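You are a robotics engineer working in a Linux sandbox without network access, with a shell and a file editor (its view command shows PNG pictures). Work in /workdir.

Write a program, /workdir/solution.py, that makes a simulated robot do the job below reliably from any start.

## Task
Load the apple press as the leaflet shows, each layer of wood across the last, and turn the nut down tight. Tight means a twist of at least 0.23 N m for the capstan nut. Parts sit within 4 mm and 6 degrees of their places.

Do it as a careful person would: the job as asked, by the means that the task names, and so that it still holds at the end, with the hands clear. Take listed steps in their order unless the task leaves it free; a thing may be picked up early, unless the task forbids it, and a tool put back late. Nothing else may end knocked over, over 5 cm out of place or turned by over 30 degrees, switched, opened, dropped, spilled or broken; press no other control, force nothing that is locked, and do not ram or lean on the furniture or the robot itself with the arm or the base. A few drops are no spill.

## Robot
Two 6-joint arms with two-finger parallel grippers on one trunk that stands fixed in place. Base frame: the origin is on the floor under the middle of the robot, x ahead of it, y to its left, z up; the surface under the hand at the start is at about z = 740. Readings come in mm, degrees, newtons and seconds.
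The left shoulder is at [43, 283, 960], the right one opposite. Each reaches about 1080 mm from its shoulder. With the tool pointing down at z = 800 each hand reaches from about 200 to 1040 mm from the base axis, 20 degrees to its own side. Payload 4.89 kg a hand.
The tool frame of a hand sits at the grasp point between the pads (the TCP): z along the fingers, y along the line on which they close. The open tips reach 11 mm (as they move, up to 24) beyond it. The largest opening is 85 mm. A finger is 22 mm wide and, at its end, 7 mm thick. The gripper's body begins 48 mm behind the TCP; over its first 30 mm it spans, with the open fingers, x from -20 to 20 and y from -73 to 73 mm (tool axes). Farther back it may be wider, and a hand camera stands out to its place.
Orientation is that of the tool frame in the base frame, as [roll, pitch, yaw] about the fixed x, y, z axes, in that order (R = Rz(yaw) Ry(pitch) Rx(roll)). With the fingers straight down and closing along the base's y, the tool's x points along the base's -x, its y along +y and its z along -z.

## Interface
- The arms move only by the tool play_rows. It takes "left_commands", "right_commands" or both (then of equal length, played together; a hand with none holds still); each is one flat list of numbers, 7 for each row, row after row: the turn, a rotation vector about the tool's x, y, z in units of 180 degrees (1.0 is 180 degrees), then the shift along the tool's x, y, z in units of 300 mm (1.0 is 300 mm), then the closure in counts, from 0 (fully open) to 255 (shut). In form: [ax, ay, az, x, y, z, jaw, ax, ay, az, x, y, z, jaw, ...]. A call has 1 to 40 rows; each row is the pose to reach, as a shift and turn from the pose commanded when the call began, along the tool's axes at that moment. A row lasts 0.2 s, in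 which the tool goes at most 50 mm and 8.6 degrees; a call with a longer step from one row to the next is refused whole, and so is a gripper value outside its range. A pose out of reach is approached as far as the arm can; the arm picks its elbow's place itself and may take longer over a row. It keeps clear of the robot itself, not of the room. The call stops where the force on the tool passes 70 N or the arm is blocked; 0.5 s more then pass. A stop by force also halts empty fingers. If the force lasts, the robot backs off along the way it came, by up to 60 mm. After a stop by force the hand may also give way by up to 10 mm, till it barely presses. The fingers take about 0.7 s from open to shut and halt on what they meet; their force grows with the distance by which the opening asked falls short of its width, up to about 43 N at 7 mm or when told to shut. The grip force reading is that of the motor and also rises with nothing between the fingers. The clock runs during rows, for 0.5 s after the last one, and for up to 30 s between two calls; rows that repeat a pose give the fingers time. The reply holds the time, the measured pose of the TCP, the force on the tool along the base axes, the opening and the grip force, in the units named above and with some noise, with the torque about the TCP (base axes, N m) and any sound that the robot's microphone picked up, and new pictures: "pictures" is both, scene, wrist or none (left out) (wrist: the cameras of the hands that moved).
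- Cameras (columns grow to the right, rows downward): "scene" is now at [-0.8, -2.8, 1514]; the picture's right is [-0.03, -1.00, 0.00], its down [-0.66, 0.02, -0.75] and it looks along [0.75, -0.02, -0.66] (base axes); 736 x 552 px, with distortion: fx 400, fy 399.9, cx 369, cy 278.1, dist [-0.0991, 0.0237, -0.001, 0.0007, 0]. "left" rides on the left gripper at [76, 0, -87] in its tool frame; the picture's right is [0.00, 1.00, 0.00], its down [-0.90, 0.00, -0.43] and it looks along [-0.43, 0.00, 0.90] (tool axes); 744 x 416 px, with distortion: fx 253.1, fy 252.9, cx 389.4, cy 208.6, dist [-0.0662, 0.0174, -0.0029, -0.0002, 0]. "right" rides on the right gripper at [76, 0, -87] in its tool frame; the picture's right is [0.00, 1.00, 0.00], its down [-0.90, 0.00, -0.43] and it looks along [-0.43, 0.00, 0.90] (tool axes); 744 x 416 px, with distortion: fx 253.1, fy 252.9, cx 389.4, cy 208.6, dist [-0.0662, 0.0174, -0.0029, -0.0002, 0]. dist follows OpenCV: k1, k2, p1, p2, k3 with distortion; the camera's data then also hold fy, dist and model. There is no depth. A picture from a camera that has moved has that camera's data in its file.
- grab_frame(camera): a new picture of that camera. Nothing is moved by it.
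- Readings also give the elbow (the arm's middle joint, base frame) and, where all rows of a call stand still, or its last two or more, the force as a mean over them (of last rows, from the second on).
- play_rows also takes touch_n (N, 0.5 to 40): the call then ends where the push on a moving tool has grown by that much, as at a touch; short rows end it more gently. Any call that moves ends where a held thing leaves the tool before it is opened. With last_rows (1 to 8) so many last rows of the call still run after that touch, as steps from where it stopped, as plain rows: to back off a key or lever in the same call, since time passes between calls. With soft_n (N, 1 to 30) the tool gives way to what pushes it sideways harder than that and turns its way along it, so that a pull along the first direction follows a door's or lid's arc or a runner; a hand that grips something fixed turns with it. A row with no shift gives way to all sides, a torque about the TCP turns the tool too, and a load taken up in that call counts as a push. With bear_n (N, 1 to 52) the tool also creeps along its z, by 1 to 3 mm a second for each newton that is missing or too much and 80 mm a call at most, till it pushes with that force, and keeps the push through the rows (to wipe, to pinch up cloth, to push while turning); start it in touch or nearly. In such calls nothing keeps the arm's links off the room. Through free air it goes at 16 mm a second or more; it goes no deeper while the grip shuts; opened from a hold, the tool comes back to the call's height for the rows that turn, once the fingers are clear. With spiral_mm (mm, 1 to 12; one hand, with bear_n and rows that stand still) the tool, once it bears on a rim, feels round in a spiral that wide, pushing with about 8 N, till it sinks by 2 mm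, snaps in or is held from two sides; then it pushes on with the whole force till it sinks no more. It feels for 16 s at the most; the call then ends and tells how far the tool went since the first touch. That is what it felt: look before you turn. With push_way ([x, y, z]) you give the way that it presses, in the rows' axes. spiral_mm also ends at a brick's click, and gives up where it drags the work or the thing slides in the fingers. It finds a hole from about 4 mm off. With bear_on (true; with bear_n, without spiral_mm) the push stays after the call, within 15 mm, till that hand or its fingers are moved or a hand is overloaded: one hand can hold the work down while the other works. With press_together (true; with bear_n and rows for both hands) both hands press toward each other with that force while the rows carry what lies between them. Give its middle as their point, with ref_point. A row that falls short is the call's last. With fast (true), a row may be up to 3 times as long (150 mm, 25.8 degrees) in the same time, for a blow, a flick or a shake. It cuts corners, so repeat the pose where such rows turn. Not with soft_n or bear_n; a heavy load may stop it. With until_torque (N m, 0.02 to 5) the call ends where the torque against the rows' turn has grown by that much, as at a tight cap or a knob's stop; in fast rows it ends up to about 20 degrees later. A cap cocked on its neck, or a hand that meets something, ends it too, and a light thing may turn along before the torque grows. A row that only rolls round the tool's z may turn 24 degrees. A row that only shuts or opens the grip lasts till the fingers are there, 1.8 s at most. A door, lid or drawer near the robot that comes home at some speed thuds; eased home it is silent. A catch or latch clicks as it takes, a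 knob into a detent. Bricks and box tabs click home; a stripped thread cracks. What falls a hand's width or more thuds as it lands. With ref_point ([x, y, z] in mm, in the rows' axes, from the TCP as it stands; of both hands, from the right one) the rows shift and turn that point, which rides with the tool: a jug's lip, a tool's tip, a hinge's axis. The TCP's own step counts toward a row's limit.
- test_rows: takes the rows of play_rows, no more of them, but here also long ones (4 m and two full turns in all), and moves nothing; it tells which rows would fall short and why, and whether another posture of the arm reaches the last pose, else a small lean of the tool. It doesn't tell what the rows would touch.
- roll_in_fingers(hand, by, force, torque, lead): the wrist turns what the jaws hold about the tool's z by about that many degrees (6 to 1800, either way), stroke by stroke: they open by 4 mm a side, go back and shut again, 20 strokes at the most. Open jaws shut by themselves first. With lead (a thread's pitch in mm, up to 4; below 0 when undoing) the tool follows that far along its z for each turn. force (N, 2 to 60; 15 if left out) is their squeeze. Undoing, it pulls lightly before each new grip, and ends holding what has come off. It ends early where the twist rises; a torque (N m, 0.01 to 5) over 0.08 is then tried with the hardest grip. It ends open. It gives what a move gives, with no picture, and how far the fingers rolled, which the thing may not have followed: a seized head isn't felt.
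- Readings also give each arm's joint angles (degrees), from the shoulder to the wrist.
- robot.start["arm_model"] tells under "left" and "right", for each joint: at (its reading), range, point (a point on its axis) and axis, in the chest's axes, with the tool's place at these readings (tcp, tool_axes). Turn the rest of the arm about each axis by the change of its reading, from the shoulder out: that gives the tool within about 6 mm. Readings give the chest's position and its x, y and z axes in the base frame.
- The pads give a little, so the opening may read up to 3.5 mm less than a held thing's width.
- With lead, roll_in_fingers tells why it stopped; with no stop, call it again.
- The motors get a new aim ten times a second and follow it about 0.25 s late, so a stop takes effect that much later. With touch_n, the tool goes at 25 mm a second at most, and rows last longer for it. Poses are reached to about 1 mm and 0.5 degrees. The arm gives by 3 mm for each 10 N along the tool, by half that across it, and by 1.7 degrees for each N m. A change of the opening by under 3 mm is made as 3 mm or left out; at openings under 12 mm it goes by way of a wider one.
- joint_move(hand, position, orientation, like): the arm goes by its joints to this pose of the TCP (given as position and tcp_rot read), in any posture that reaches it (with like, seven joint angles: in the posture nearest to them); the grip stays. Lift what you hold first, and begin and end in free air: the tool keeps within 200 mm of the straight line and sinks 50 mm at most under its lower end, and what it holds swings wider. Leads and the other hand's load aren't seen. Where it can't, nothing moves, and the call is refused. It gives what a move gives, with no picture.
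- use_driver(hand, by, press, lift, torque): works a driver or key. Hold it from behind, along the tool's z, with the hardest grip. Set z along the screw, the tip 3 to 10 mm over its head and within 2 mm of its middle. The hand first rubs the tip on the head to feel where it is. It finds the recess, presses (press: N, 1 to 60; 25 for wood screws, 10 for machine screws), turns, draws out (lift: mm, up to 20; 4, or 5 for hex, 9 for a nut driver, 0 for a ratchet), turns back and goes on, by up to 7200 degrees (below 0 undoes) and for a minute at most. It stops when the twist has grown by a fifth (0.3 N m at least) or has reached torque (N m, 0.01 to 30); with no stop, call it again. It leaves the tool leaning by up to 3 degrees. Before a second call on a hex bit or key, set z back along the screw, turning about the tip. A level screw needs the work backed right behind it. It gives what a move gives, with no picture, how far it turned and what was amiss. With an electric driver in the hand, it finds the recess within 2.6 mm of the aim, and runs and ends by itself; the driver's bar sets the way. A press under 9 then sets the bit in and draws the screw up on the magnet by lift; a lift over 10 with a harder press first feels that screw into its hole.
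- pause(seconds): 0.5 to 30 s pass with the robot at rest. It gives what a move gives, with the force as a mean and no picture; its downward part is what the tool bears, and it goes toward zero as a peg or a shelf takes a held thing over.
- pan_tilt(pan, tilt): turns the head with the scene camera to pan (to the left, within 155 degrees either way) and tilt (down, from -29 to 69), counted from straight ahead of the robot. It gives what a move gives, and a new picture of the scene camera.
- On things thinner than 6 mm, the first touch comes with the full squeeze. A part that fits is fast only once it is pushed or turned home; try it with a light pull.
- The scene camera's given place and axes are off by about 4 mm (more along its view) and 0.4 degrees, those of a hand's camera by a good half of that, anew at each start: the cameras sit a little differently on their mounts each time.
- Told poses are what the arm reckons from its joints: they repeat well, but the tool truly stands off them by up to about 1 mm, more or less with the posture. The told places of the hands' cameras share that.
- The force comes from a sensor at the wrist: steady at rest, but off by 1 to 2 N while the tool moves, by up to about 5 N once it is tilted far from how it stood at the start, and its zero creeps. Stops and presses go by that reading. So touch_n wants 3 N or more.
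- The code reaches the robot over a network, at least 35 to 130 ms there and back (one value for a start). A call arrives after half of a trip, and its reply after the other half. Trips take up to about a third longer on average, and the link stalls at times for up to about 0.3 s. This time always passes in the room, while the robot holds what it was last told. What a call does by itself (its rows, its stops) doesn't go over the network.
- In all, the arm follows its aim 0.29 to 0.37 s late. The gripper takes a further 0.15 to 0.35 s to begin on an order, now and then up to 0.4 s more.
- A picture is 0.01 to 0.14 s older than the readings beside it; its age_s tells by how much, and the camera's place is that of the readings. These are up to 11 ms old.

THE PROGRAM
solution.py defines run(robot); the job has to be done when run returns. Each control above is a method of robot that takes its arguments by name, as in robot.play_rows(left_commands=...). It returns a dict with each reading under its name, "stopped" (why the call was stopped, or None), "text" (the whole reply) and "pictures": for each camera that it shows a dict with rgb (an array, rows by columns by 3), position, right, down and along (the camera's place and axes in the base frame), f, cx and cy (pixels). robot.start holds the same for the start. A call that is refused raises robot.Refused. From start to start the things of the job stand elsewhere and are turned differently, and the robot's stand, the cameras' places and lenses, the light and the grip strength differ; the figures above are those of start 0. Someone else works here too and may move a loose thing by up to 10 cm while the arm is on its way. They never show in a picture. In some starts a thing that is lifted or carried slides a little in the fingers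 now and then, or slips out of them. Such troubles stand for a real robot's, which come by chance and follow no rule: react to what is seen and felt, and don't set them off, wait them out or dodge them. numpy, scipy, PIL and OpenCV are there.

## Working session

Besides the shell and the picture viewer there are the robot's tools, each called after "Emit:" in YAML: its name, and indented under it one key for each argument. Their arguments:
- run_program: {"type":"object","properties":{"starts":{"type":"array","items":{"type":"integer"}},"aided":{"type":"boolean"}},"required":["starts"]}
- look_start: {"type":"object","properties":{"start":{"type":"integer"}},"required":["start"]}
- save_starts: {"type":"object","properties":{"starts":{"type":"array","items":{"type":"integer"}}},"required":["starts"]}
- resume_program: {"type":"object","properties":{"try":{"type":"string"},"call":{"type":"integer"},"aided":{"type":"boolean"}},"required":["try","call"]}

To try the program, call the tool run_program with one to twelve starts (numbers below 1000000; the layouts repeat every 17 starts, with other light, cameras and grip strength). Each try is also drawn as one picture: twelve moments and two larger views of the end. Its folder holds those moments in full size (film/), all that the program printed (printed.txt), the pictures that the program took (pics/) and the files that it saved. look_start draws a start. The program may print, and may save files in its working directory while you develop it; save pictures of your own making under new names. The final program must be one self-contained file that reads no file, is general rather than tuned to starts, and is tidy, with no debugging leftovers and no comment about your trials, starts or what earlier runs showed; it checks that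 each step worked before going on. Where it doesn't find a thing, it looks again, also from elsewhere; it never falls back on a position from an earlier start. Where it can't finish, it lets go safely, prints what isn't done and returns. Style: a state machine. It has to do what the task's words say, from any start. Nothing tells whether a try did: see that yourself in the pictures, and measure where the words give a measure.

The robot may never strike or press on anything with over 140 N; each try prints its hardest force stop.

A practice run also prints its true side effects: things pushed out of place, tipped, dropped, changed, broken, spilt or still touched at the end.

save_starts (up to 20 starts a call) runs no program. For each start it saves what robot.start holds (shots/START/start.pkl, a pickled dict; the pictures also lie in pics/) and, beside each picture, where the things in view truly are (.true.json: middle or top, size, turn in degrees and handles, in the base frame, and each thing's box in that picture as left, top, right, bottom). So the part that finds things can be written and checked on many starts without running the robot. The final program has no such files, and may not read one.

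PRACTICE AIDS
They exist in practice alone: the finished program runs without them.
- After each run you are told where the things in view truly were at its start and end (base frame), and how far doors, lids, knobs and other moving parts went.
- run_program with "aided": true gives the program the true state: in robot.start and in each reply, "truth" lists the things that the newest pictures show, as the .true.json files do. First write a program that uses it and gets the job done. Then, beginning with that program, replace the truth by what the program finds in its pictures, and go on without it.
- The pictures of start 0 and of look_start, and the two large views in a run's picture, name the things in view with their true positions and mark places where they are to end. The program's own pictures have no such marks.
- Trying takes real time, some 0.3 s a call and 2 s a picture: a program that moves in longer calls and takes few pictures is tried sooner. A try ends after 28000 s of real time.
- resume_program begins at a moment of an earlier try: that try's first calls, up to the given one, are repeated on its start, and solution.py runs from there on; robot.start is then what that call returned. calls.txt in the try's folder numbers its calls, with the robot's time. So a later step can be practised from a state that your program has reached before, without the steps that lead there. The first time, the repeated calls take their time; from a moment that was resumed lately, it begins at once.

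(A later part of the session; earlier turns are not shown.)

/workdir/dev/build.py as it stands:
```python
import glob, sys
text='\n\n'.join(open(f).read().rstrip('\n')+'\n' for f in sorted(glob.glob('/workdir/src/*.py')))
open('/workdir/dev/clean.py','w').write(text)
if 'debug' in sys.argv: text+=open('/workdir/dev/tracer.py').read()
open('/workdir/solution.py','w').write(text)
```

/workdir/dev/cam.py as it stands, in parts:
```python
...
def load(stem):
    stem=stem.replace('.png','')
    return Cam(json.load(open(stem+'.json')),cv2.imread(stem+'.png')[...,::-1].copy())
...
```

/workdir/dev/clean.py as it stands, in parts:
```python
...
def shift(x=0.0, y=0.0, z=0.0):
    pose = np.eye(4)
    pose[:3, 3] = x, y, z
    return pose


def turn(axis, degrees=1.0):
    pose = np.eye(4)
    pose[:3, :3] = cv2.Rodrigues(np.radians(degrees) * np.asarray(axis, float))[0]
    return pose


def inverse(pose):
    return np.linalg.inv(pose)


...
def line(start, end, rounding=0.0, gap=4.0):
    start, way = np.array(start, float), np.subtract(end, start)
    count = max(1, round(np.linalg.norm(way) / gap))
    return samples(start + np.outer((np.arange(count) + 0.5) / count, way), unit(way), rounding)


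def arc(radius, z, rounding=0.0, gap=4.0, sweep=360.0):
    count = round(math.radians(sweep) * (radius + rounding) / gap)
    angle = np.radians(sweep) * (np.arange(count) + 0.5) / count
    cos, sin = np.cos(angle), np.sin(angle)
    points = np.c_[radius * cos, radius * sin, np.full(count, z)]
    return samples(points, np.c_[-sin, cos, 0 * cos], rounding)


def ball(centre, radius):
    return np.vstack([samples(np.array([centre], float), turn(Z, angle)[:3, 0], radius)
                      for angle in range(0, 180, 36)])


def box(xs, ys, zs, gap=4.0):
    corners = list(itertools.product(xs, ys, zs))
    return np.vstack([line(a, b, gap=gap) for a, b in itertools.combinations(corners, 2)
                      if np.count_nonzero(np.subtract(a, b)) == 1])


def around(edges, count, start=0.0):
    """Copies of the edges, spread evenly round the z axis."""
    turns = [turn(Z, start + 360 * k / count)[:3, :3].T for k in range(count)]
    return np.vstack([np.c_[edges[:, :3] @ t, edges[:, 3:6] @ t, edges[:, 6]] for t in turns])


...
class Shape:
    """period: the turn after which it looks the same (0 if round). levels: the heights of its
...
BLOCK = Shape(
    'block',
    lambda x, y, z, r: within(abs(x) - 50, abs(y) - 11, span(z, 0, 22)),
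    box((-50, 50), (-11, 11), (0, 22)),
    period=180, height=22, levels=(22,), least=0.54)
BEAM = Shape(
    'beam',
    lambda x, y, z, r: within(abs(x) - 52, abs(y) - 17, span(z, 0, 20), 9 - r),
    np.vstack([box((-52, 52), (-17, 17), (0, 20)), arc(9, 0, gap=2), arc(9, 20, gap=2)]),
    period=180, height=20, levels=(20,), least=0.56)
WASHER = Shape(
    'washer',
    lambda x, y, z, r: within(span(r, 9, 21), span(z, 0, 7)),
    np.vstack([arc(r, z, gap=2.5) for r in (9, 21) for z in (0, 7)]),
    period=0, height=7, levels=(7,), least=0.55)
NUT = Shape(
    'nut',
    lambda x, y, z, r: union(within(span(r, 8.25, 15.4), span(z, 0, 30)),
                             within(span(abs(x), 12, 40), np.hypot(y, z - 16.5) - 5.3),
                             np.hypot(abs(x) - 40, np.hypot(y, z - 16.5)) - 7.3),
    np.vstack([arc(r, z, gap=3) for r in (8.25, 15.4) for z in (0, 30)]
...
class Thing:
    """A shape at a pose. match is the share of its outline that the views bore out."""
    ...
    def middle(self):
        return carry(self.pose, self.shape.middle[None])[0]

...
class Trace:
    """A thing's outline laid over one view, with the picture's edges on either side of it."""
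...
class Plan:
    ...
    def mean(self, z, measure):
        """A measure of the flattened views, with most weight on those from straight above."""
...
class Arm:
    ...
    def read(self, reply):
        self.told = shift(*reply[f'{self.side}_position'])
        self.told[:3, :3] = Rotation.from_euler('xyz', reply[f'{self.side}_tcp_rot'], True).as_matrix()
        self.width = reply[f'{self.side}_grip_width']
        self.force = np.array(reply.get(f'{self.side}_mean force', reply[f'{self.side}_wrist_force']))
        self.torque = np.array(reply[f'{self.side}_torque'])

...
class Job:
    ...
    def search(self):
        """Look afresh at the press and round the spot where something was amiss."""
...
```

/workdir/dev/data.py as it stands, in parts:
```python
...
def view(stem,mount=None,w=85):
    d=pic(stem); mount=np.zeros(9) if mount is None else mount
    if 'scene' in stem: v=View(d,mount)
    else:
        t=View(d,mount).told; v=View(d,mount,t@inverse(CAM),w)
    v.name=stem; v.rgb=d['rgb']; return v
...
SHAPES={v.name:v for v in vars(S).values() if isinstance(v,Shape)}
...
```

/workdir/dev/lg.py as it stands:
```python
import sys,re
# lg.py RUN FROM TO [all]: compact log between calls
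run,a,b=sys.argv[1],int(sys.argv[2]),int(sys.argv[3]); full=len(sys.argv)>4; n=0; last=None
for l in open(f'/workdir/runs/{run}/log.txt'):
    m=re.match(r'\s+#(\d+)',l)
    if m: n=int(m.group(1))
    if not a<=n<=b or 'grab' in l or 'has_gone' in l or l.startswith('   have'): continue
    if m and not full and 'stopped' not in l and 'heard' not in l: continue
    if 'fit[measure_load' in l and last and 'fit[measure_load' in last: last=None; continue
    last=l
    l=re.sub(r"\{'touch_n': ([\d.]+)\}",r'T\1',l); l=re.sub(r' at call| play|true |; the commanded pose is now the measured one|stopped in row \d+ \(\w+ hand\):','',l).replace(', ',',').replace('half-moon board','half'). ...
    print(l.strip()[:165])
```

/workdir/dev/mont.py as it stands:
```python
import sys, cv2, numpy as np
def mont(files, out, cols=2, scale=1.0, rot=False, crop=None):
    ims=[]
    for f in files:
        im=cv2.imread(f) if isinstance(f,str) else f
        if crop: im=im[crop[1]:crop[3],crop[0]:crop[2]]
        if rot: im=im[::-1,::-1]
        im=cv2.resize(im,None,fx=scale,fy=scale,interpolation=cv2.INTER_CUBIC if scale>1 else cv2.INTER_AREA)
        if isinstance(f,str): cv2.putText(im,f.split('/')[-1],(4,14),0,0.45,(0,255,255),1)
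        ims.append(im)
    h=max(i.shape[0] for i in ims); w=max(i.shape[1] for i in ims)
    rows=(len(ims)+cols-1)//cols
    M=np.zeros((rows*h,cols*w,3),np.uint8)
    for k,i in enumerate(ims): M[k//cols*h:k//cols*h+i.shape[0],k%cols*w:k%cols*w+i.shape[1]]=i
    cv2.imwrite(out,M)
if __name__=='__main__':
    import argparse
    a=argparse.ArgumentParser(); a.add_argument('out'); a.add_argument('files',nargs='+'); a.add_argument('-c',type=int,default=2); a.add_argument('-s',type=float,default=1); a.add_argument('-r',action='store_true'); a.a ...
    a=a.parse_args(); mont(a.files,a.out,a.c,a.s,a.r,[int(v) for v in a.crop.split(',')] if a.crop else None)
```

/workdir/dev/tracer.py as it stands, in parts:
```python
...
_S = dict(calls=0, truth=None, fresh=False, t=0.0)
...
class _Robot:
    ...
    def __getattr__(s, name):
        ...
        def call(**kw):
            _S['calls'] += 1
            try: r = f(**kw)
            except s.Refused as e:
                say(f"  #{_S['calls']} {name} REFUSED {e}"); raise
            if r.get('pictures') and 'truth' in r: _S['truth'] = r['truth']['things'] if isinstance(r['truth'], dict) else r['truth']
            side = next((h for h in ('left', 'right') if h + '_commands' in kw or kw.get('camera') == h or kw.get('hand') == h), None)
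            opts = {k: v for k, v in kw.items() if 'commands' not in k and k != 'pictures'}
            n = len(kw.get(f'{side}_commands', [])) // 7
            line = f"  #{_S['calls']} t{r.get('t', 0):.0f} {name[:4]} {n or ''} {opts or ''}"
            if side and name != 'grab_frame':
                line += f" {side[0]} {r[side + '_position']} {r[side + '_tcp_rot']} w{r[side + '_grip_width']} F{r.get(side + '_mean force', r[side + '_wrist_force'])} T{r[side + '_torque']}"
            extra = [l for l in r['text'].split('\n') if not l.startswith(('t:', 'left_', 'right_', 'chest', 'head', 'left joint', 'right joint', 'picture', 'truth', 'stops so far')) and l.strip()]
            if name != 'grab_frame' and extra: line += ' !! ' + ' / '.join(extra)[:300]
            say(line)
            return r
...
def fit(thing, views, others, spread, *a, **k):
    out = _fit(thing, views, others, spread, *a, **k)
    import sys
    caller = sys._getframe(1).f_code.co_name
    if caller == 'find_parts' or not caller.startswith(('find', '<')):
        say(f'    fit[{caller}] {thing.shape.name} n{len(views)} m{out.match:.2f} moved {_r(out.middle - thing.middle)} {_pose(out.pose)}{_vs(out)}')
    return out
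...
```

```bash
cd /workdir && for r in 17 23 27; do echo "-- $r"; grep "grip_nut" runs/016_start$r/log.txt | sed -E 's/.*m(0\.[0-9]+) moved \[[^,]*, [^,]*, ([^]]*)\].*\[[0-9.]+, [-0-9.]+, ([0-9.]+)\] yaw.*ERR \[[^,]*, [^,]*, ([^]]*)\] dyaw ([-0-9.]+).*/m\1 z\3 ez\4 dy\5;/' | tr '\n' ' '; echo; done; python3 dev/lg.py 016_start23 404 423 all | cut -c1-150; ls runs/016_start23/pics | grep png | tr '\n' ' '
```

```text
-- 17
m0.58 z932.8 ez-0.2 dy0.1; m0.55 z930.1 ez-0.9 dy0.4; m0.50 z930.0 ez-0.0 dy-2.8; m0.56 z927.5 ez-0.5 dy0.1; m0.59 z926.4 ez-0.6 dy0.4; m0.51 z926.1 ez0.1 dy-2.7; m0.57 z923.5 ez-0.5 dy0.3; m0.55 z922.6 ez-0.4 dy0.5; m0.48 z922.0 ez-0.0 dy-3.4; m0.56 z921.6 ez0.6 dy-0.2; 
-- 23
m0.55 z933.2 ez0.2 dy-0.1; m0.47 z934.0 ez2.0 dy-21.0; m0.45 z931.1 ez-0.9 dy-16.8; m0.49 z932.8 ez1.8 dy-21.2; m0.41 z929.6 ez-1.4 dy-21.4; m0.41 z931.6 ez0.6 dy-18.9; m0.45 z931.9 ez0.9 dy-19.2; m0.55 z932.4 ez2.4 dy-0.8; m0.50 z930.2 ez0.2 dy-1.4; m0.54 z931.8 ez2.8 dy-0.4; m0.50 z929.9 ez0.9 dy-3.7; m0.54 z929.8 ez1.7 dy-1.7; m0.53 z929.1 ez1.1 dy2.9; m0.41 z929.4 ez2.4 dy14.7; m0.47 z927.0 ez-0.0 dy18.2; m0.49 z927.2 ez1.2 dy10.3; m0.50 z926.8 ez0.8 dy-2.6; m0.52 z927.6 ez2.6 dy-0.4; m0.44 z926.5 ez1.5 dy-5.3; m0.52 z927.0 ez3.0 dy-0.4; m0.49 z925.1 ez1.1 dy4.6; m0.53 z925.9 ez2.9 dy-0.2; m0.49 z923.7 ez0.7 dy-2.6; m0.47 z924.7 ez1.7 dy-6.2; m0.48 z922.6 ez0.6 dy-5.5; m0.56 z924.1 ez2.1 dy-0.0; m0.49 z922.1 ez1.1 dy-3.7; m0.57 z921.9 ez0.9 dy-0.9; 
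-- 27
m0.49 z934.2 ez1.2 dy-0.2; m0.46 z932.1 ez1.1 dy-3.9; m0.49 z930.4 ez1.4 dy-0.6; m0.45 z929.0 ez1.0 dy-4.0; m0.55 z927.2 ez0.2 dy-0.6; m0.47 z927.2 ez2.2 dy0.2; m0.55 z924.6 ez0.6 dy-0.1; m0.53 z923.2 ez0.2 dy0.8; m0.48 z922.9 ez1.9 dy-0.2; m0.49 z921.9 ez0.9 dy-0.4; 
#404 t761 3  r [851.0,-24.6,964.9] [179.4,11.8,123.9] w35.1 F[-0.5,1.67,0.45] T[-0.18,-0.14,0.0]
#405 t764 7  r [845.9,-19.9,994.5] [179.8,11.6,124.0] w35.1 F[-0.7,1.2,0.2] T[-0.17,-0.11,-0.02]
== SCREW 405
#406 t768 21  r [853.2,-41.6,1000.5] [179.8,11.8,-84.4] w47.3 F[-0.8,0.4,0.8] T[-0.06,-0.11,-0.03]
fit[grip_nut] nut n1 m0.45 moved [0.9,0.1,-2.7] [853.2,-30.1,931.1] yaw -71.8 tilt 1.2 | ERR [-1.8,0.3,-0.9] dyaw -16.8 tilt 0
#408 t770 2  r [852.8,-40.4,993.5] [-179.7,11.8,-85.8] w47.3 F[0.0,0.2,0.6] T[-0.04,-0.01,0.01]
#409 t772 7 T5.0 r [853.0,-33.8,962.5] [179.9,12.3,-85.9] w47.3 F[-0.5,0.5,1.0] T[-0.07,-0.07,-0.01]
#410 t773 3  r [854.8,-33.7,962.5] [-179.9,12.4,-85.9] w31.2 F[4.81,1.5,1.73] T[-0.06,-0.17,-0.03]
#411 t778 20 {'until_torque': 0.13} r [851.6,-28.5,961.9] [179.4,12.9,129.4] w30.7 F[21.0,1.1,2.1] T[-0.04,-0.46,0.12]
#412 t781 3  r [852.3,-27.4,961.6] [179.4,12.9,129.5] w35.1 F[-1.0,0.49,0.56] T[-0.08,-0.14,0.01]
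#413 t783 7  r [840.8,-21.3,990.6] [-179.6,12.6,129.3] w35.1 F[-1.0,0.6,0.5] T[-0.1,-0.18,0.02]
== SCREW 413
#414 t784 5  r [840.6,-23.9,997.1] [179.8,11.9,157.7] w47.3 F[-1.3,0.6,-0.2] T[-0.11,-0.21,-0.01]
fit[grip_nut] nut n1 m0.49 moved [0.0,-0.5,2.5] [852.2,-30.5,932.8] yaw 147.8 tilt 0.4 | ERR [-2.7,-0.4,1.8] dyaw -21.2 tilt 0
#416 t786 2  r [841.6,-26.0,995.6] [-179.7,12.1,161.8] w47.3 F[-0.8,0.3,1.0] T[-0.05,-0.12,0.01]
#417 t788 7 T5.0 r [847.6,-27.9,963.3] [179.8,11.9,161.7] w47.3 F[-0.6,1.1,1.0] T[-0.17,-0.07,-0.02]
#418 t789 3  r [847.6,-27.8,963.3] [179.8,11.9,161.7] w31.2 F[-0.36,1.07,0.78] T[-0.1,-0.09,0.0]
#419 t791 4 {'until_torque': 0.13} r [848.9,-25.1,963.4] [179.7,12.1,137.1] w31.2 F[5.5,4.3,3.6] T[-0.23,-0.09,0.08]
#420 t793 3  r [848.9,-25.0,963.4] [179.7,12.0,137.1] w35.9 F[-0.55,1.3,0.69] T[-0.16,-0.15,-0.01]
#421 t795 7  r [843.2,-21.4,992.8] [179.7,12.0,137.1] w35.9 F[-0.9,0.9,0.3] T[-0.14,-0.14,-0.01]
== SCREW 421
#422 t799 19  r [852.8,-41.2,999.2] [179.9,11.9,-84.8] w46.8 F[-0.8,0.4,1.3] T[-0.07,-0.12,-0.02]
fit[grip_nut] nut n1 m0.41 moved [1.0,-0.1,-3.1] [853.2,-29.8,929.6] yaw 122.6 tilt 0.8 | ERR [-1.7,0.0,-1.4] dyaw -21.4 tilt 0
000_left.png 000_right.png 000_scene.png 006_scene.png 008_left.png 010_left.png 013_left.png 015_left.png 017_left.png 020_left.png 023_right.png 026_right.png 028_right.png 030_right.png 033_right.png 035_right.png 039_left.png 049_left.png 053_left.png 060_left.png 066_left.png 078_left.png 088_left.png 092_right.png 100_right.png 104_right.png 111_right.png 116_right.png 126_right.png 135_right.png 139_left.png 147_left.png 150_left.png 157_left.png 163_left.png 165_left.png 169_left.png 172_right.png 177_scene.png 179_left.png 181_left.png 183_left.png 185_left.png 187_left.png 189_left.png 193_right.png 195_right.png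 197_right.png 199_right.png 201_right.png 203_right.png 207_left.png 215_left.png 218_left.png 224_left.png 230_left.png 233_left.png 242_left.png 245_left.png 252_left.png 257_left.png 261_right.png 271_right.png 273_right.png 275_right.png 278_right.png 280_right.png 287_right.png 291_right.png 297_right.png 302_right.png 306_right.png 308_right.png 315_right.png 318_right.png 325_right.png 330_right.png 333_right.png 337_left.png 345_left.png 351_left.png 356_left.png 361_left.png 364_right.png 373_right.png 376_right.png 382_right.png 387_right.png 389_right.png 399_right.png 402_right.png 408_right.png 412_right.png 414_right.png 422_right.png 425_right.png 431_right.png 435_right.png 437_right.png 446_right.png 454_right.png 463_right.png 471_right.png 477_right.png 480_right.png 482_right.png 486_right.png 492_right.png 495_right.png 497_right.png 500_right.png 509_right.png 517_right.png 525_right.png 534_right.png 542_right.png 550_right.png 559_right.png 567_right.png 575_right.png 584_right.png 592_right.png 600_right.png 608_right.png 617_right.png 625_right.png 649_right.png 657_right.png 682_right.png 690_right.png 714_right.png 722_right.png 
```

```bash
cd /workdir && cat > w/t3.py <<'EOF'
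import re,sys,numpy as np
for run in sys.argv[1:]:
    L=open(f'/workdir/runs/{run}/log.txt').read().split('\n'); n=0; pend=[]; st=''
    for i,l in enumerate(L):
        m=re.match(r'\s+#(\d+)',l)
        if m: n=int(m.group(1))
        if l.startswith('=='): st=l.split()[1]
        if 'fit[measure_load' in l and 'fit[measure_load' in L[i-1]:
            def P(l):
                m=re.search(r'\] (.*) n1 m([\d.]+) moved (\[.*?\]).*tilt ([\d.]+) \| ERR (\[.*?\]) dyaw ([-\d.]+) true tilt ([\d.]+)',l)
                return m.group(1)[:5],float(m.group(2)),np.array(eval(m.group(3))),float(m.group(4)),np.array(eval(m.group(5))),float(m.group(6)),float(m.group(7))
            a,b=P(L[i-1]),P(l); c=b if b[1]>a[1]+0.04 else a
            if np.linalg.norm(c[4])>3.2 or np.linalg.norm(c[2])>2.8:
                print(run[-2:],n,st[:3],a[0],'m',a[1],b[1],'moved',a[2],'ERR',a[4],b[4],'tilt',a[3],b[3],a[6])
EOF
python3 w/t3.py 016_start17 016_start23 016_start27 016_start33 | cut -c1-140 | grep -v "^27 1[3-6]"
```

```text
17 112 CAR cage m 0.49 0.71 moved [-0.5  0.2 -1.3] ERR [-0.3 -0.9  2.9] [-0.3  0.4 -0.1] tilt 1.8 1.4 1.0
17 250 CAR beam m 0.71 0.7 moved [-0.  -0.3 -0.1] ERR [-2.9  1.2 -0.9] [-2.9  1.2 -1. ] tilt 0.3 0.3 0.0
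17 256 LOW beam m 0.62 0.63 moved [-0.3 -0.  -0.1] ERR [-3.   1.9 -1. ] [-3.   1.9 -1.1] tilt 0.4 0.5 0.0
17 292 CAR washe m 0.57 0.63 moved [-1.4  0.8 -1.3] ERR [-2.3  1.8 -1.6] [-2.6  0.1 -4.1] tilt 1.2 4.0 1.0
17 295 CAR washe m 0.58 0.57 moved [-0.4  0.5 -0.1] ERR [-2.8  0.5 -4.2] [-3.   0.7 -3.6] tilt 0.2 0.9 4.0
17 301 LOW washe m 0.57 0.57 moved [ 0.1 -0.   0.1] ERR [-2.2  0.8 -4.1] [-2.4  0.8 -4. ] tilt 0.1 0.6 4.0
17 315 CAR nut m 0.69 0.74 moved [ 1.8  0.6 -0.6] ERR [ 1.8  1.9 -1.5] [ 3.6  2.4 -2.4] tilt 1.6 1.1 0.0
17 318 CAR nut m 0.75 0.77 moved [-0.1  0.1  0.1] ERR [ 2.7  2.5 -1.9] [ 2.7  2.5 -2. ] tilt 0.4 0.3 1.0
17 322 LOW nut m 0.71 0.7 moved [-0.3 -0.3 -0.2] ERR [ 3.2  2.9 -2.8] [ 3.2  2.8 -2.8] tilt 1.3 1.5 2.0
23 121 CAR cage m 0.71 0.7 moved [-0.2  0.4 -2.9] ERR [ 1.  -0.6 -0.4] [ 1.1 -0.6 -0.6] tilt 2.1 2.1 2.0
23 249 CAR block m 0.71 0.79 moved [ 0.5  0.2 -0.9] ERR [ 0.3 -0.7  0.3] [ 3.6 -0.8 -2.3] tilt 0.7 2.4 3.0
23 252 CAR block m 0.86 0.86 moved [ 0.3  0.  -0.1] ERR [ 3.3 -0.3 -2.8] [ 3.9 -0.3 -3.2] tilt 0.8 1.4 2.0
23 258 LOW block m 0.87 0.88 moved [-0.3  0.   0.2] ERR [ 3.4 -0.6 -2. ] [ 2.6 -0.5 -1.2] tilt 0.5 1.2 2.0
23 275 CAR block m 0.73 0.81 moved [ 1.   0.7 -0.7] ERR [ 0.9 -0.5 -0.2] [ 2.7 -0.5 -1.8] tilt 0.8 1.7 1.0
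23 278 CAR block m 0.79 0.79 moved [-0.1  0.2  0.1] ERR [ 2.6 -0.9 -2.4] [ 2.3 -0.9 -2.1] tilt 0.5 0.8 1.0
23 284 LOW block m 0.8 0.81 moved [0.3 0.  0.1] ERR [ 3.  -1.2 -2.3] [ 2.2 -1.  -1.5] tilt 0.4 0.5 1.0
23 309 LOW block m 0.74 0.79 moved [ 0.6  1.1 -0.8] ERR [0.5 0.6 0.7] [ 2.2  0.5 -0.8] tilt 0.7 0.6 0.0
23 329 CAR beam m 0.65 0.72 moved [-0.9 -0.6 -3.5] ERR [-0.9 -1.6  0.8] [-1.1 -2.  -1.1] tilt 0.4 2.1 2.0
23 376 CAR nut m 0.54 0.62 moved [ 0.3  0.9 -1. ] ERR [ 0.2  0.6 -0.7] [ 1.2  2.1 -1.7] tilt 0.6 0.5 2.0
23 379 CAR nut m 0.66 0.67 moved [0.1 0.1 0.2] ERR [ 1.7  2.4 -1.9] [ 1.7  2.4 -1.9] tilt 0.3 0.4 2.0
27 247 CAR half- m 0.63 0.7 moved [ 0.7 -1.7 -1.3] ERR [ 0.7 -1.8  1.2] [ 0.8 -1.6 -1.2] tilt 1.5 3.3 4.0
27 274 CAR block m 0.7 0.76 moved [-0.9  0.4 -1.9] ERR [-0.5 -0.1  0.7] [ 1.5  0.1 -1.1] tilt 3.4 2.9 3.0
27 294 CAR block m 0.63 0.77 moved [ 1.5 -0.  -1.2] ERR [-0.1  0.   1.9] [-0.6 -0.3 -3. ] tilt 4.6 1.2 3.0
27 352 CAR washe m 0.54 0.59 moved [-0.5  1.4 -0.2] ERR [-0.8  1.7 -0.9] [-1.1  4.3 -4.5] tilt 2.3 6.4 2.0
27 355 CAR washe m 0.57 0.55 moved [-0.2 -0.  -0.1] ERR [-0.8  4.  -4.7] [-0.8  4.4 -5.4] tilt 0.2 0.8 4.0
27 360 LOW washe m 0.51 0.52 moved [-0.2  0.   1.4] ERR [-1.2  3.4 -3.8] [-1.3  2.6 -2.7] tilt 5.3 5.4 5.0
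27 364 LOW washe m 0.54 0.55 moved [0.1 0.4 0.2] ERR [-1.4  2.8 -3.5] [-1.6  2.6 -3.1] tilt 1.5 1.7 2.0
27 368 LOW washe m 0.52 0.56 moved [0.  1.8 0.4] ERR [-0.6  3.  -3.8] [-0.4  2.6 -2.7] tilt 0.6 0.8 3.0
27 372 LOW washe m 0.58 0.57 moved [-0.3  0.   0.2] ERR [-1.5  2.8 -3.4] [-1.5  2.3 -2.2] tilt 1.3 3.4 3.0
27 377 CAR washe m 0.57 0.61 moved [ 0.2  0.2 -0.3] ERR [-1.5  3.3 -3.3] [-1.5  4.1 -4.9] tilt 1.8 4.9 3.0
27 383 LOW washe m 0.59 0.61 moved [-0.1 -0.4 -0.1] ERR [-1.2  2.2 -3.4] [-1.3  2.  -3.4] tilt 1.3 4.2 4.0
33 109 CAR cage m 0.47 0.72 moved [ 0.2  1.3 -1.5] ERR [ 0.9 -0.4  2.8] [-0.1  0.6 -0.9] tilt 2.0 0.9 1.0
```

```bash
cd /workdir && cat dev/snap.py | head -40; head -5 runs/016_start17/calls.txt | cut -c1-200; cat > dev/closeups.py <<'EOF'
"""close-up views of runs, with the logged fit and the truth"""
import sys,re; sys.path.insert(0,'/workdir/dev')
from data import *
def closeups(run):
    d=f'/workdir/runs/{run}/'; L=open(d+'log.txt').read().split('\n')
    mounts=eval([l for l in L if 'mounts' in l][0].split('mounts')[1]); M={'left':np.array(mounts[0]),'right':np.array(mounts[1])}
    n=0; pid=0; out=[]; w={'l':85,'r':85}; stem=None; seen=set()
    for l in L:
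        m=re.match(r'\s+#(\d+) t\d+ (\w+)',l)
        if m:
            n=int(m.group(1)); q=re.search(r' ([lr]) \[.*? w([\d.]+)',l)
            if q: w[q.group(1)]=float(q.group(2))
            if m.group(2)=='grab': hand='left' if 'left' in l else 'right'; g=n
        m=re.search(r'fit\[(\w+)\] (.*) n1 m([\d.]+) moved \[.*?\] (\[.*?\]) yaw ([-\d.]+) tilt ([\d.]+) \| ERR (\[.*?\]) dyaw ([-\d.]+) true tilt ([\d.]+)',l)
        if m and (g,m.group(2),m.group(1)) not in seen:
            seen.add((g,m.group(2),m.group(1)))
            out.append(dict(run=run,call=g,hand=hand,w=w[hand[0]],caller=m.group(1),shape=SHAPES[m.group(2)],match=float(m.group(3)),pos=np.array(eval(m.group(4))),yaw=float(m.group(5)),err=np.array(eval(m.group(7))),dyaw=float(m.group(8)),tilt=float(m.group(9)),M=M[hand]))
    return out
EOF
grep -n "grab" runs/016_start17/calls.txt | head -5 | cut -c1-150;  grep -n "grab" runs/016_start17/log.txt | head -5 | cut -c1-150; ls runs/016_start17/pics | grep png | head -12 | tr '\n' ' '; cat runs/016_start17/pics/008_left.json | head -c 700
```

```text
import sys, os, glob, pickle
sys.path.insert(0,'/workdir/dev')
from data import *
import clean, types
def load_state(path, k=0):
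    """Job restored from a tracer snapshot (offline, no robot)."""
    shapes={v.name:v for v in vars(clean).values() if isinstance(v,Shape)}
    robot=FakeRobot(k)
    class U(pickle.Unpickler):
        def persistent_load(s,key):
            return {'shape':lambda:shapes[key[1]],'view':lambda:None,'place':lambda:PLACES[key[1]],'robot':lambda:robot,'state':lambda:key[1]}[key[0]]()
    fields,state=U(open(path,'rb')).load(); seen={}
    def conv(o):
        if id(o) in seen: return seen[id(o)]
        if hasattr(o,'_cls'):
            new=seen[id(o)]=object.__new__(getattr(clean,o._cls))
            if o._cls=='Arm': vars(new).update(vars(Arm(robot,o.side)))
            for kk,v in vars(o).items():
                if kk!='_cls': setattr(new,kk,[] if kk=='views' else conv(v))
            return new
        if isinstance(o,list): return [conv(x) for x in o]
        if isinstance(o,tuple): return tuple(conv(x) for x in o)
        if isinstance(o,dict): return {kk:conv(x) for kk,x in o.items()}
        return o
    job=Job(robot); vars(job).update(conv(fields)); return job
def run_view(run, call, job, w=85):
    """The picture taken by that call."""
    import re
    log=open(f'/workdir/runs/{run}/log.txt').read()
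    calls=[(int(m.group(1)),m.group(2)) for m in re.finditer(r"#(\d+) t\d+ grab  \{'camera': '(\w+)'",log)]
    fs=[f for f in sorted(glob.glob(f'/workdir/runs/{run}/pics/*.png')) if not os.path.basename(f).startswith('000') and 'scene' not in f]
    i=[c for c,_ in calls].index(call); side=calls[i][1]
    assert side in fs[i]
    return view(fs[i], [a for a in job.arms if a.side==side][0].error, w)
1 2.3 s play_rows
2 5.1 s play_rows
3 6.2 s play_rows
4 7.3 s play_rows
5 8.5 s pan_tilt
7:7 10.5 s grab_frame
9:9 13.0 s grab_frame
11:11 14.8 s grab_frame
13:13 16.6 s grab_frame
15:15 19.0 s grab_frame
8:  #7 t0 grab  {'camera': 'left'}
10:  #9 t0 grab  {'camera': 'left'}
12:  #11 t0 grab  {'camera': 'left'}
14:  #13 t0 grab  {'camera': 'left'}
16:  #15 t0 grab  {'camera': 'left'}
000_left.png 000_right.png 000_scene.png 006_scene.png 008_left.png 010_left.png 013_left.png 015_left.png 017_left.png 020_left.png 023_right.png 026_right.png {"position": [444.5, 429.0, 1140.7], "right": [0.0014, 1.0, 0.0033], "down": [0.9014, -0.0027, 0.4331], "along": [0.4331, 0.0024, -0.9014], "f": 253.1, "cx": 389.4, "cy": 208.6, "fy": 252.9, "dist": [-0.0662, 0.0174, -0.0029, -0.0002, 0], "model": "radial", "age_s": 0.036}
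```

```bash
cd /workdir && python3 - <<'EOF'
p='dev/tracer.py'; s=open(p).read()
s=s.replace("            side = next((h","""            for _cam, _pic in (r.get('pictures') or {}).items():
                _d = {k: (np.asarray(v).tolist() if k != 'model' else v) for k, v in _pic.items() if k != 'rgb'}
                _d['jpg'] = cv2.imencode('.jpg', _pic['rgb'][..., 2::-1], [1, 96, cv2.IMWRITE_JPEG_SAMPLING_FACTOR, cv2.IMWRITE_JPEG_SAMPLING_FACTOR_444])[1].tobytes()
                _d.update(truth=_S['truth'], camera=_cam, width=_S.get('w' + _cam, 85))
                _pickle.dump(_d, open(f"view_{_S['calls']:04d}.pkl", 'wb'))
            for _h in ('left', 'right'):
                if _h + '_grip_width' in r: _S['w' + _h] = r[_h + '_grip_width']
            side = next((h""")
open(p,'w').write(s)
p='dev/closeups.py'; s=open(p).read()
s=s.replace("if q: w[q.group(1)]=float(q.group(2))","""if q:
                w[q.group(1)]=float(q.group(2)); a,b=re.search(r' [lr] (\\[.*?\\]) (\\[.*?\\])',l).groups(); T=shift(*eval(a)); T[:3,:3]=Rotation.from_euler('xyz',eval(b),True).as_matrix(); P[q.group(1)]=T""")
s=s.replace("n=0; pid=0;","P={}; pics=[(f[:-5],np.array(json.load(open(f))['position'])) for f in sorted(glob.glob(d+'pics/*.json')) if 'true' not in f and 'scene' not in f]\n    n=0; pid=0;")
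s=s.replace("hand='left' if 'left' in l else 'right'; g=n","""
                hand='left' if 'left' in l else 'right'; g=n; c=(P[hand[0]]@CAM)[:3,3]
                near=[(np.linalg.norm(c-p),f) for f,p in pics if f.endswith(hand)]; near.sort(); stem=near[0][1] if near[0][0]<0.6 and near[1][0]>0.6 else None""")
s=s.replace("if m and (g,","if m and stem and (g,").replace("dict(run=run,","dict(stem=stem,run=run,")
open(p,'w').write(s)
EOF
cat > w/t4.py <<'EOF'
import sys; sys.path.insert(0,'/workdir/dev')
from closeups import *
C=[c for r in (17,23,27,33) for c in closeups(f'016_start{r}')]
from collections import Counter
print(Counter((c['caller'],c['shape'].name) for c in C if c['caller'] in('approach','measure_load','grip_nut','check')))
ims=[]
for sh in (WASHER,BLOCK,NUT):
    for c in [c for c in C if c['caller']=='measure_load' and c['shape'] is sh][:40:2][:2]:
        v=view(c['stem'],c['M'],c['w']); t=Thing(sh,shift(*c['pos'])@turn(Z,c['yaw']))
        t=fit(t,[v],[],(0.5,0.5,0.05,1,1,1))
        px=Trace(t,v,[],3).pixels; m=np.median(px,0).astype(int); s=5; h=50
        im=cv2.resize(v.rgb[m[1]-h:m[1]+h,m[0]-h:m[0]+h,::-1],None,fx=s,fy=s,interpolation=cv2.INTER_CUBIC)
        for p in px: cv2.circle(im,tuple(np.round(((p-(m-h)+0.5)*s-0.5)*8).astype(int)),10,(0,255,0),-1,cv2.LINE_AA,3)
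        ims.append(im); print(c['stem'],c['err'],t.match)
while len(ims)<6: ims.append(ims[0]*0)
cv2.imwrite('w/a.png',np.vstack([np.hstack(ims[0::2]),np.hstack(ims[1::2])]))
EOF
python3 w/t4.py
```

```text
Counter({('measure_load', 'half-moon board'): 4, ('check', 'bag'): 3, ('measure_load', 'bag'): 1, ('check', 'half-moon board'): 1, ('measure_load', 'block'): 1})
/workdir/runs/016_start33/pics/251_right [ 1.3 -0.4 -1.3] 0.636775772109472
```

```bash
cd /workdir && python3 - <<'EOF'
p='dev/closeups.py'; s=open(p).read()
s=s.replace("c=(P[hand[0]]@CAM)[:3,3]","""cam.setdefault(hand,inverse(P[hand[0]])@np.r_[[p for f,p in pics if f.endswith(hand) and '/000_' not in f][0],1]); c=(P[hand[0]]@cam[hand])[:3]""").replace("P={};","P={}; cam={};")
open(p,'w').write(s)
EOF
python3 w/t4.py
```

```text
Counter({('measure_load', 'block'): 23, ('approach', 'block'): 8, ('grip_nut', 'nut'): 7, ('measure_load', 'bag'): 6, ('approach', 'half-moon board'): 4, ('measure_load', 'cage'): 3, ('measure_load', 'nut'): 3, ('approach', 'bag'): 3, ('check', 'bag'): 2, ('approach', 'washer'): 2, ('approach', 'beam'): 2, ('check', 'cage'): 1, ('approach', 'nut'): 1, ('check', 'nut'): 1, ('approach', 'cage'): 1, ('check', 'half-moon board'): 1})
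/workdir/runs/016_start17/pics/219_right [ 0.3  1.5 -0.7] 0.7054370388973031
/workdir/runs/016_start17/pics/262_right [-0.7  1.  -0.2] 0.8041646242892512
/workdir/runs/016_start17/pics/358_right [ 1.8  1.9 -1.5] 0.675305127248267
/workdir/runs/016_start17/pics/365_right [ 3.2  2.9 -2.8] 0.7176265100737208
```

View /workdir/w/a.png

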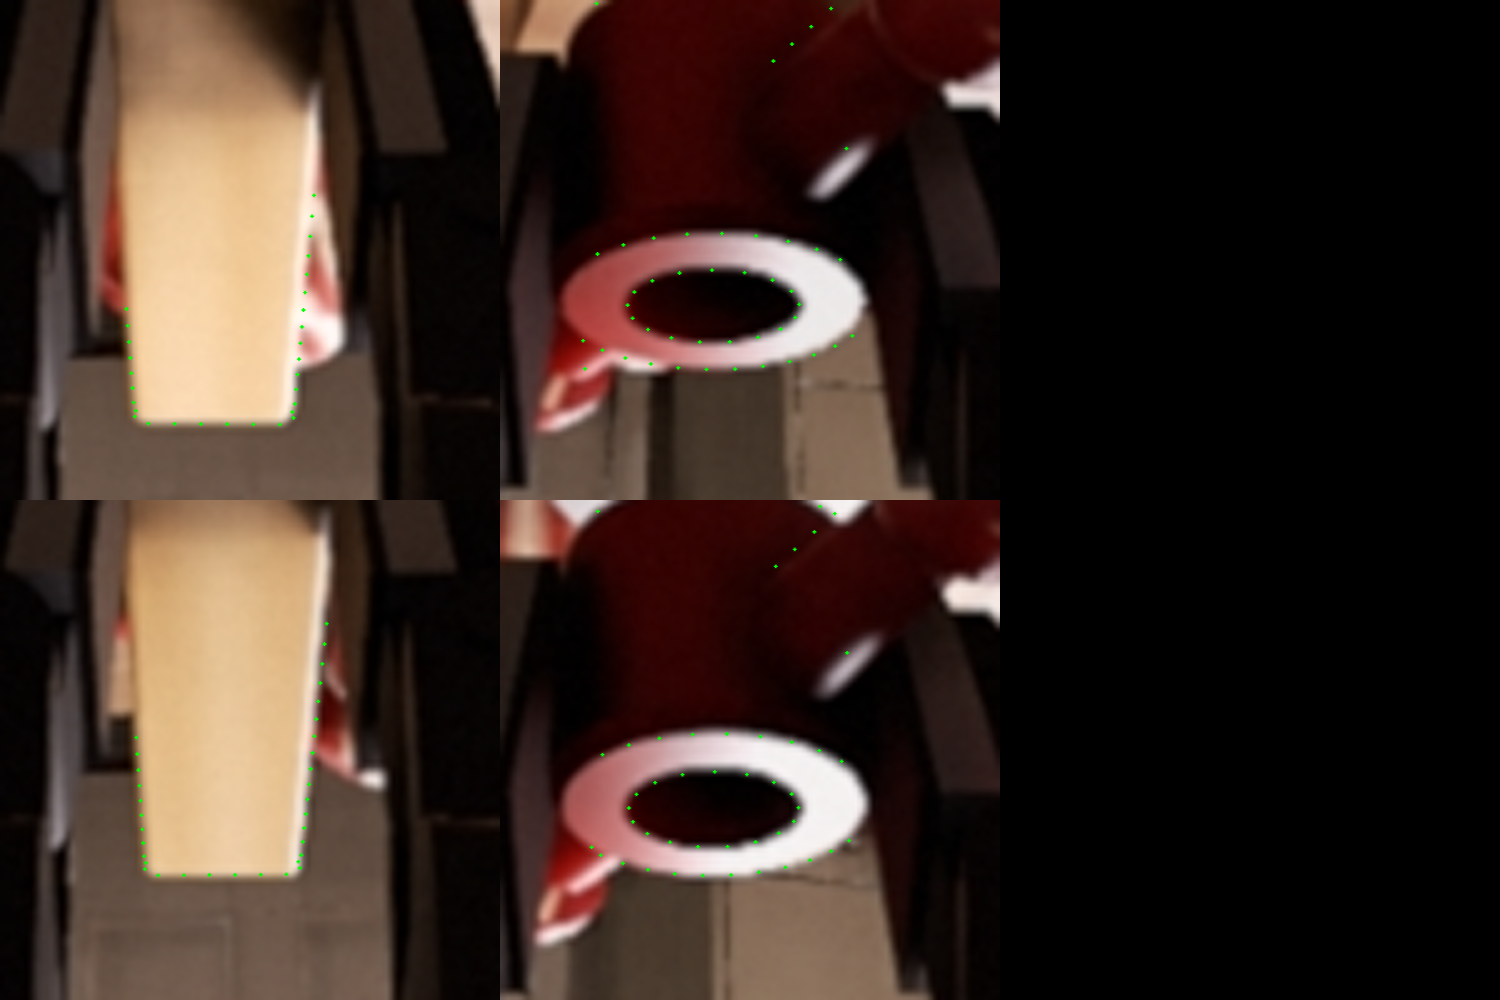

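```bash
cd /workdir && sed -i 's/stem=near\[0\]\[1\] if near\[0\]\[0\]<0.6 and near\[1\]\[0\]>0.6 else None/stem=near[0][1] if near[0][0]<1.6 and near[1][0]>1.6 else None/' dev/closeups.py && cat > w/t5.py <<'EOF'
import sys; sys.path.insert(0,'/workdir/dev')
from closeups import *
C=[c for r in (17,23,27,33) for c in closeups(f'016_start{r}')]
def mk(sh,edges): return Shape(sh.name,sh.solid,edges,sh.period,sh.height)
def test(sh,variants):
    cs=[c for c in C if c['shape'] is sh and c['caller'] in('approach','measure_load','grip_nut','check') and c['tilt']<=2 and c['match']>0.45 and abs(c['dyaw'])<8 and np.linalg.norm(c['err'])<7]
    vs=[view(c['stem'],c['M'],c['w']) for c in cs]
    print(sh.name,len(cs))
    for name,e in variants:
        s2=mk(sh,e); res={}
        for c,v in zip(cs,vs):
            t=Thing(s2,shift(*c['pos']-c['err'])@turn(Z,c['yaw']-c['dyaw']))
            a=fit(t,[v],[],(1.5,1.5,0.02,0.5,0.5,1)); b=fit(a,[v],[],(6,6,6,0.5,0.5,1),tries=1)
            res.setdefault(c['caller'][:5],[]).append((a.match,b.middle[2]-t.middle[2]))
        print('  ',name,{k:(len(r),np.mean(r,0).round(2).tolist(),np.std(r,0)[1].round(1).item()) for k,r in res.items()})
test(BLOCK,[(i,box((-50+i,50-i),(-11+i,11-i),(i,22-i))) for i in (0,0.15,0.3,0.45)])
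test(BEAM,[(i,np.vstack([box((-52+i,52-i),(-17+i,17-i),(i,20-i)),arc(9,0,gap=2),arc(9,20,gap=2)])) for i in (0,0.2,0.4)])
test(WASHER,[((a,b),np.vstack([arc(r,z,gap=2.5) for r in (a,b) for z in (0,7)])) for a,b in ((9,21),(9,20.6),(8.6,20.6),(8.6,21),(9,20.3),(8.6,20.3))])
def nut(a,b,z=16.5): return np.vstack([arc(r, zz, gap=3) for r in (a,b) for zz in (0, 30)]+ [line((0, 0, 0), (0, 0, 30), b, gap=3),around(line((16, 0, z), (35, 0, z), 5.3, gap=3), 2),around(ball((40, 0, z), 7.3), 2)])
test(NUT,[((a,b),nut(a,b)) for a,b in ((8.25,15.4),(8.25,15),(8,15),(8,14.7))])
EOF
OMP_NUM_THREADS=1 python3 w/t5.py
```

```text
block 40
   0 {'appro': (11, [0.83, -1.6], 0.5), 'measu': (23, [0.75, -0.8], 0.5), 'check': (6, [0.78, -1.81], 0.7)}
   0.15 {'appro': (11, [0.86, -0.44], 0.6), 'measu': (23, [0.79, -0.27], 0.5), 'check': (6, [0.79, -0.61], 0.7)}
   0.3 {'appro': (11, [0.0, 0.0], 0.0), 'measu': (23, [0.0, 0.0], 0.0), 'check': (6, [0.0, 0.0], 0.0)}
   0.45 {'appro': (11, [0.0, 0.0], 0.0), 'measu': (23, [0.0, 0.0], 0.0), 'check': (6, [0.0, 0.0], 0.0)}
beam 13
   0 {'appro': (3, [0.81, -0.64], 0.2), 'measu': (8, [0.67, -0.64], 0.3), 'check': (2, [0.65, 2.7], 3.7)}
   0.2 {'appro': (3, [0.76, 0.42], 0.2), 'measu': (8, [0.66, 0.11], 0.3), 'check': (2, [0.63, 4.91], 3.2)}
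   0.4 {'appro': (3, [0.69, -4.12], 2.0), 'measu': (8, [0.62, -1.69], 2.3), 'check': (2, [0.6, -0.18], 0.9)}
washer 9
   (9, 21) {'appro': (5, [0.73, -2.36], 0.9), 'check': (1, [0.67, -4.31], 0.0), 'measu': (3, [0.58, -1.37], 0.9)}
   (9, 20.6) {'appro': (5, [0.76, 0.71], 1.0), 'check': (1, [0.73, -0.29], 0.0), 'measu': (3, [0.64, 0.24], 0.6)}
   (8.6, 20.6) {'appro': (5, [0.72, 1.42], 0.9), 'check': (1, [0.69, -0.95], 0.0), 'measu': (3, [0.58, 0.03], 0.6)}
   (8.6, 21) {'appro': (5, [0.71, -1.85], 0.9), 'check': (1, [0.64, -5.0], 0.0), 'measu': (3, [0.52, -1.38], 0.8)}
   (9, 20.3) {'appro': (5, [0.76, 3.14], 0.5), 'check': (1, [0.73, 2.36], 0.0), 'measu': (3, [0.61, 1.5], 0.7)}
   (8.6, 20.3) {'appro': (5, [0.72, 3.66], 0.7), 'check': (1, [0.7, 1.31], 0.0), 'measu': (3, [0.56, 1.78], 0.8)}
nut 37
   (8.25, 15.4) {'appro': (3, [0.57, -0.78], 1.7), 'measu': (7, [0.52, -1.87], 0.7), 'check': (2, [0.57, -2.62], 1.5), 'grip_': (25, [0.53, -1.75], 1.3)}
   (8.25, 15) {'appro': (3, [0.58, 0.17], 3.7), 'measu': (7, [0.55, -1.58], 0.6), 'check': (2, [0.58, -1.26], 1.0), 'grip_': (25, [0.55, -2.27], 1.0)}
   (8, 15) {'appro': (3, [0.58, 0.59], 3.9), 'measu': (7, [0.53, -1.38], 0.7), 'check': (2, [0.58, -0.79], 0.6), 'grip_': (25, [0.54, -1.91], 1.0)}
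   (8, 14.7) {'appro': (3, [0.6, 1.92], 4.7), 'measu': (7, [0.57, -1.21], 0.6), 'check': (2, [0.62, -0.57], 0.1), 'grip_': (25, [0.57, -1.49], 1.0)}
```

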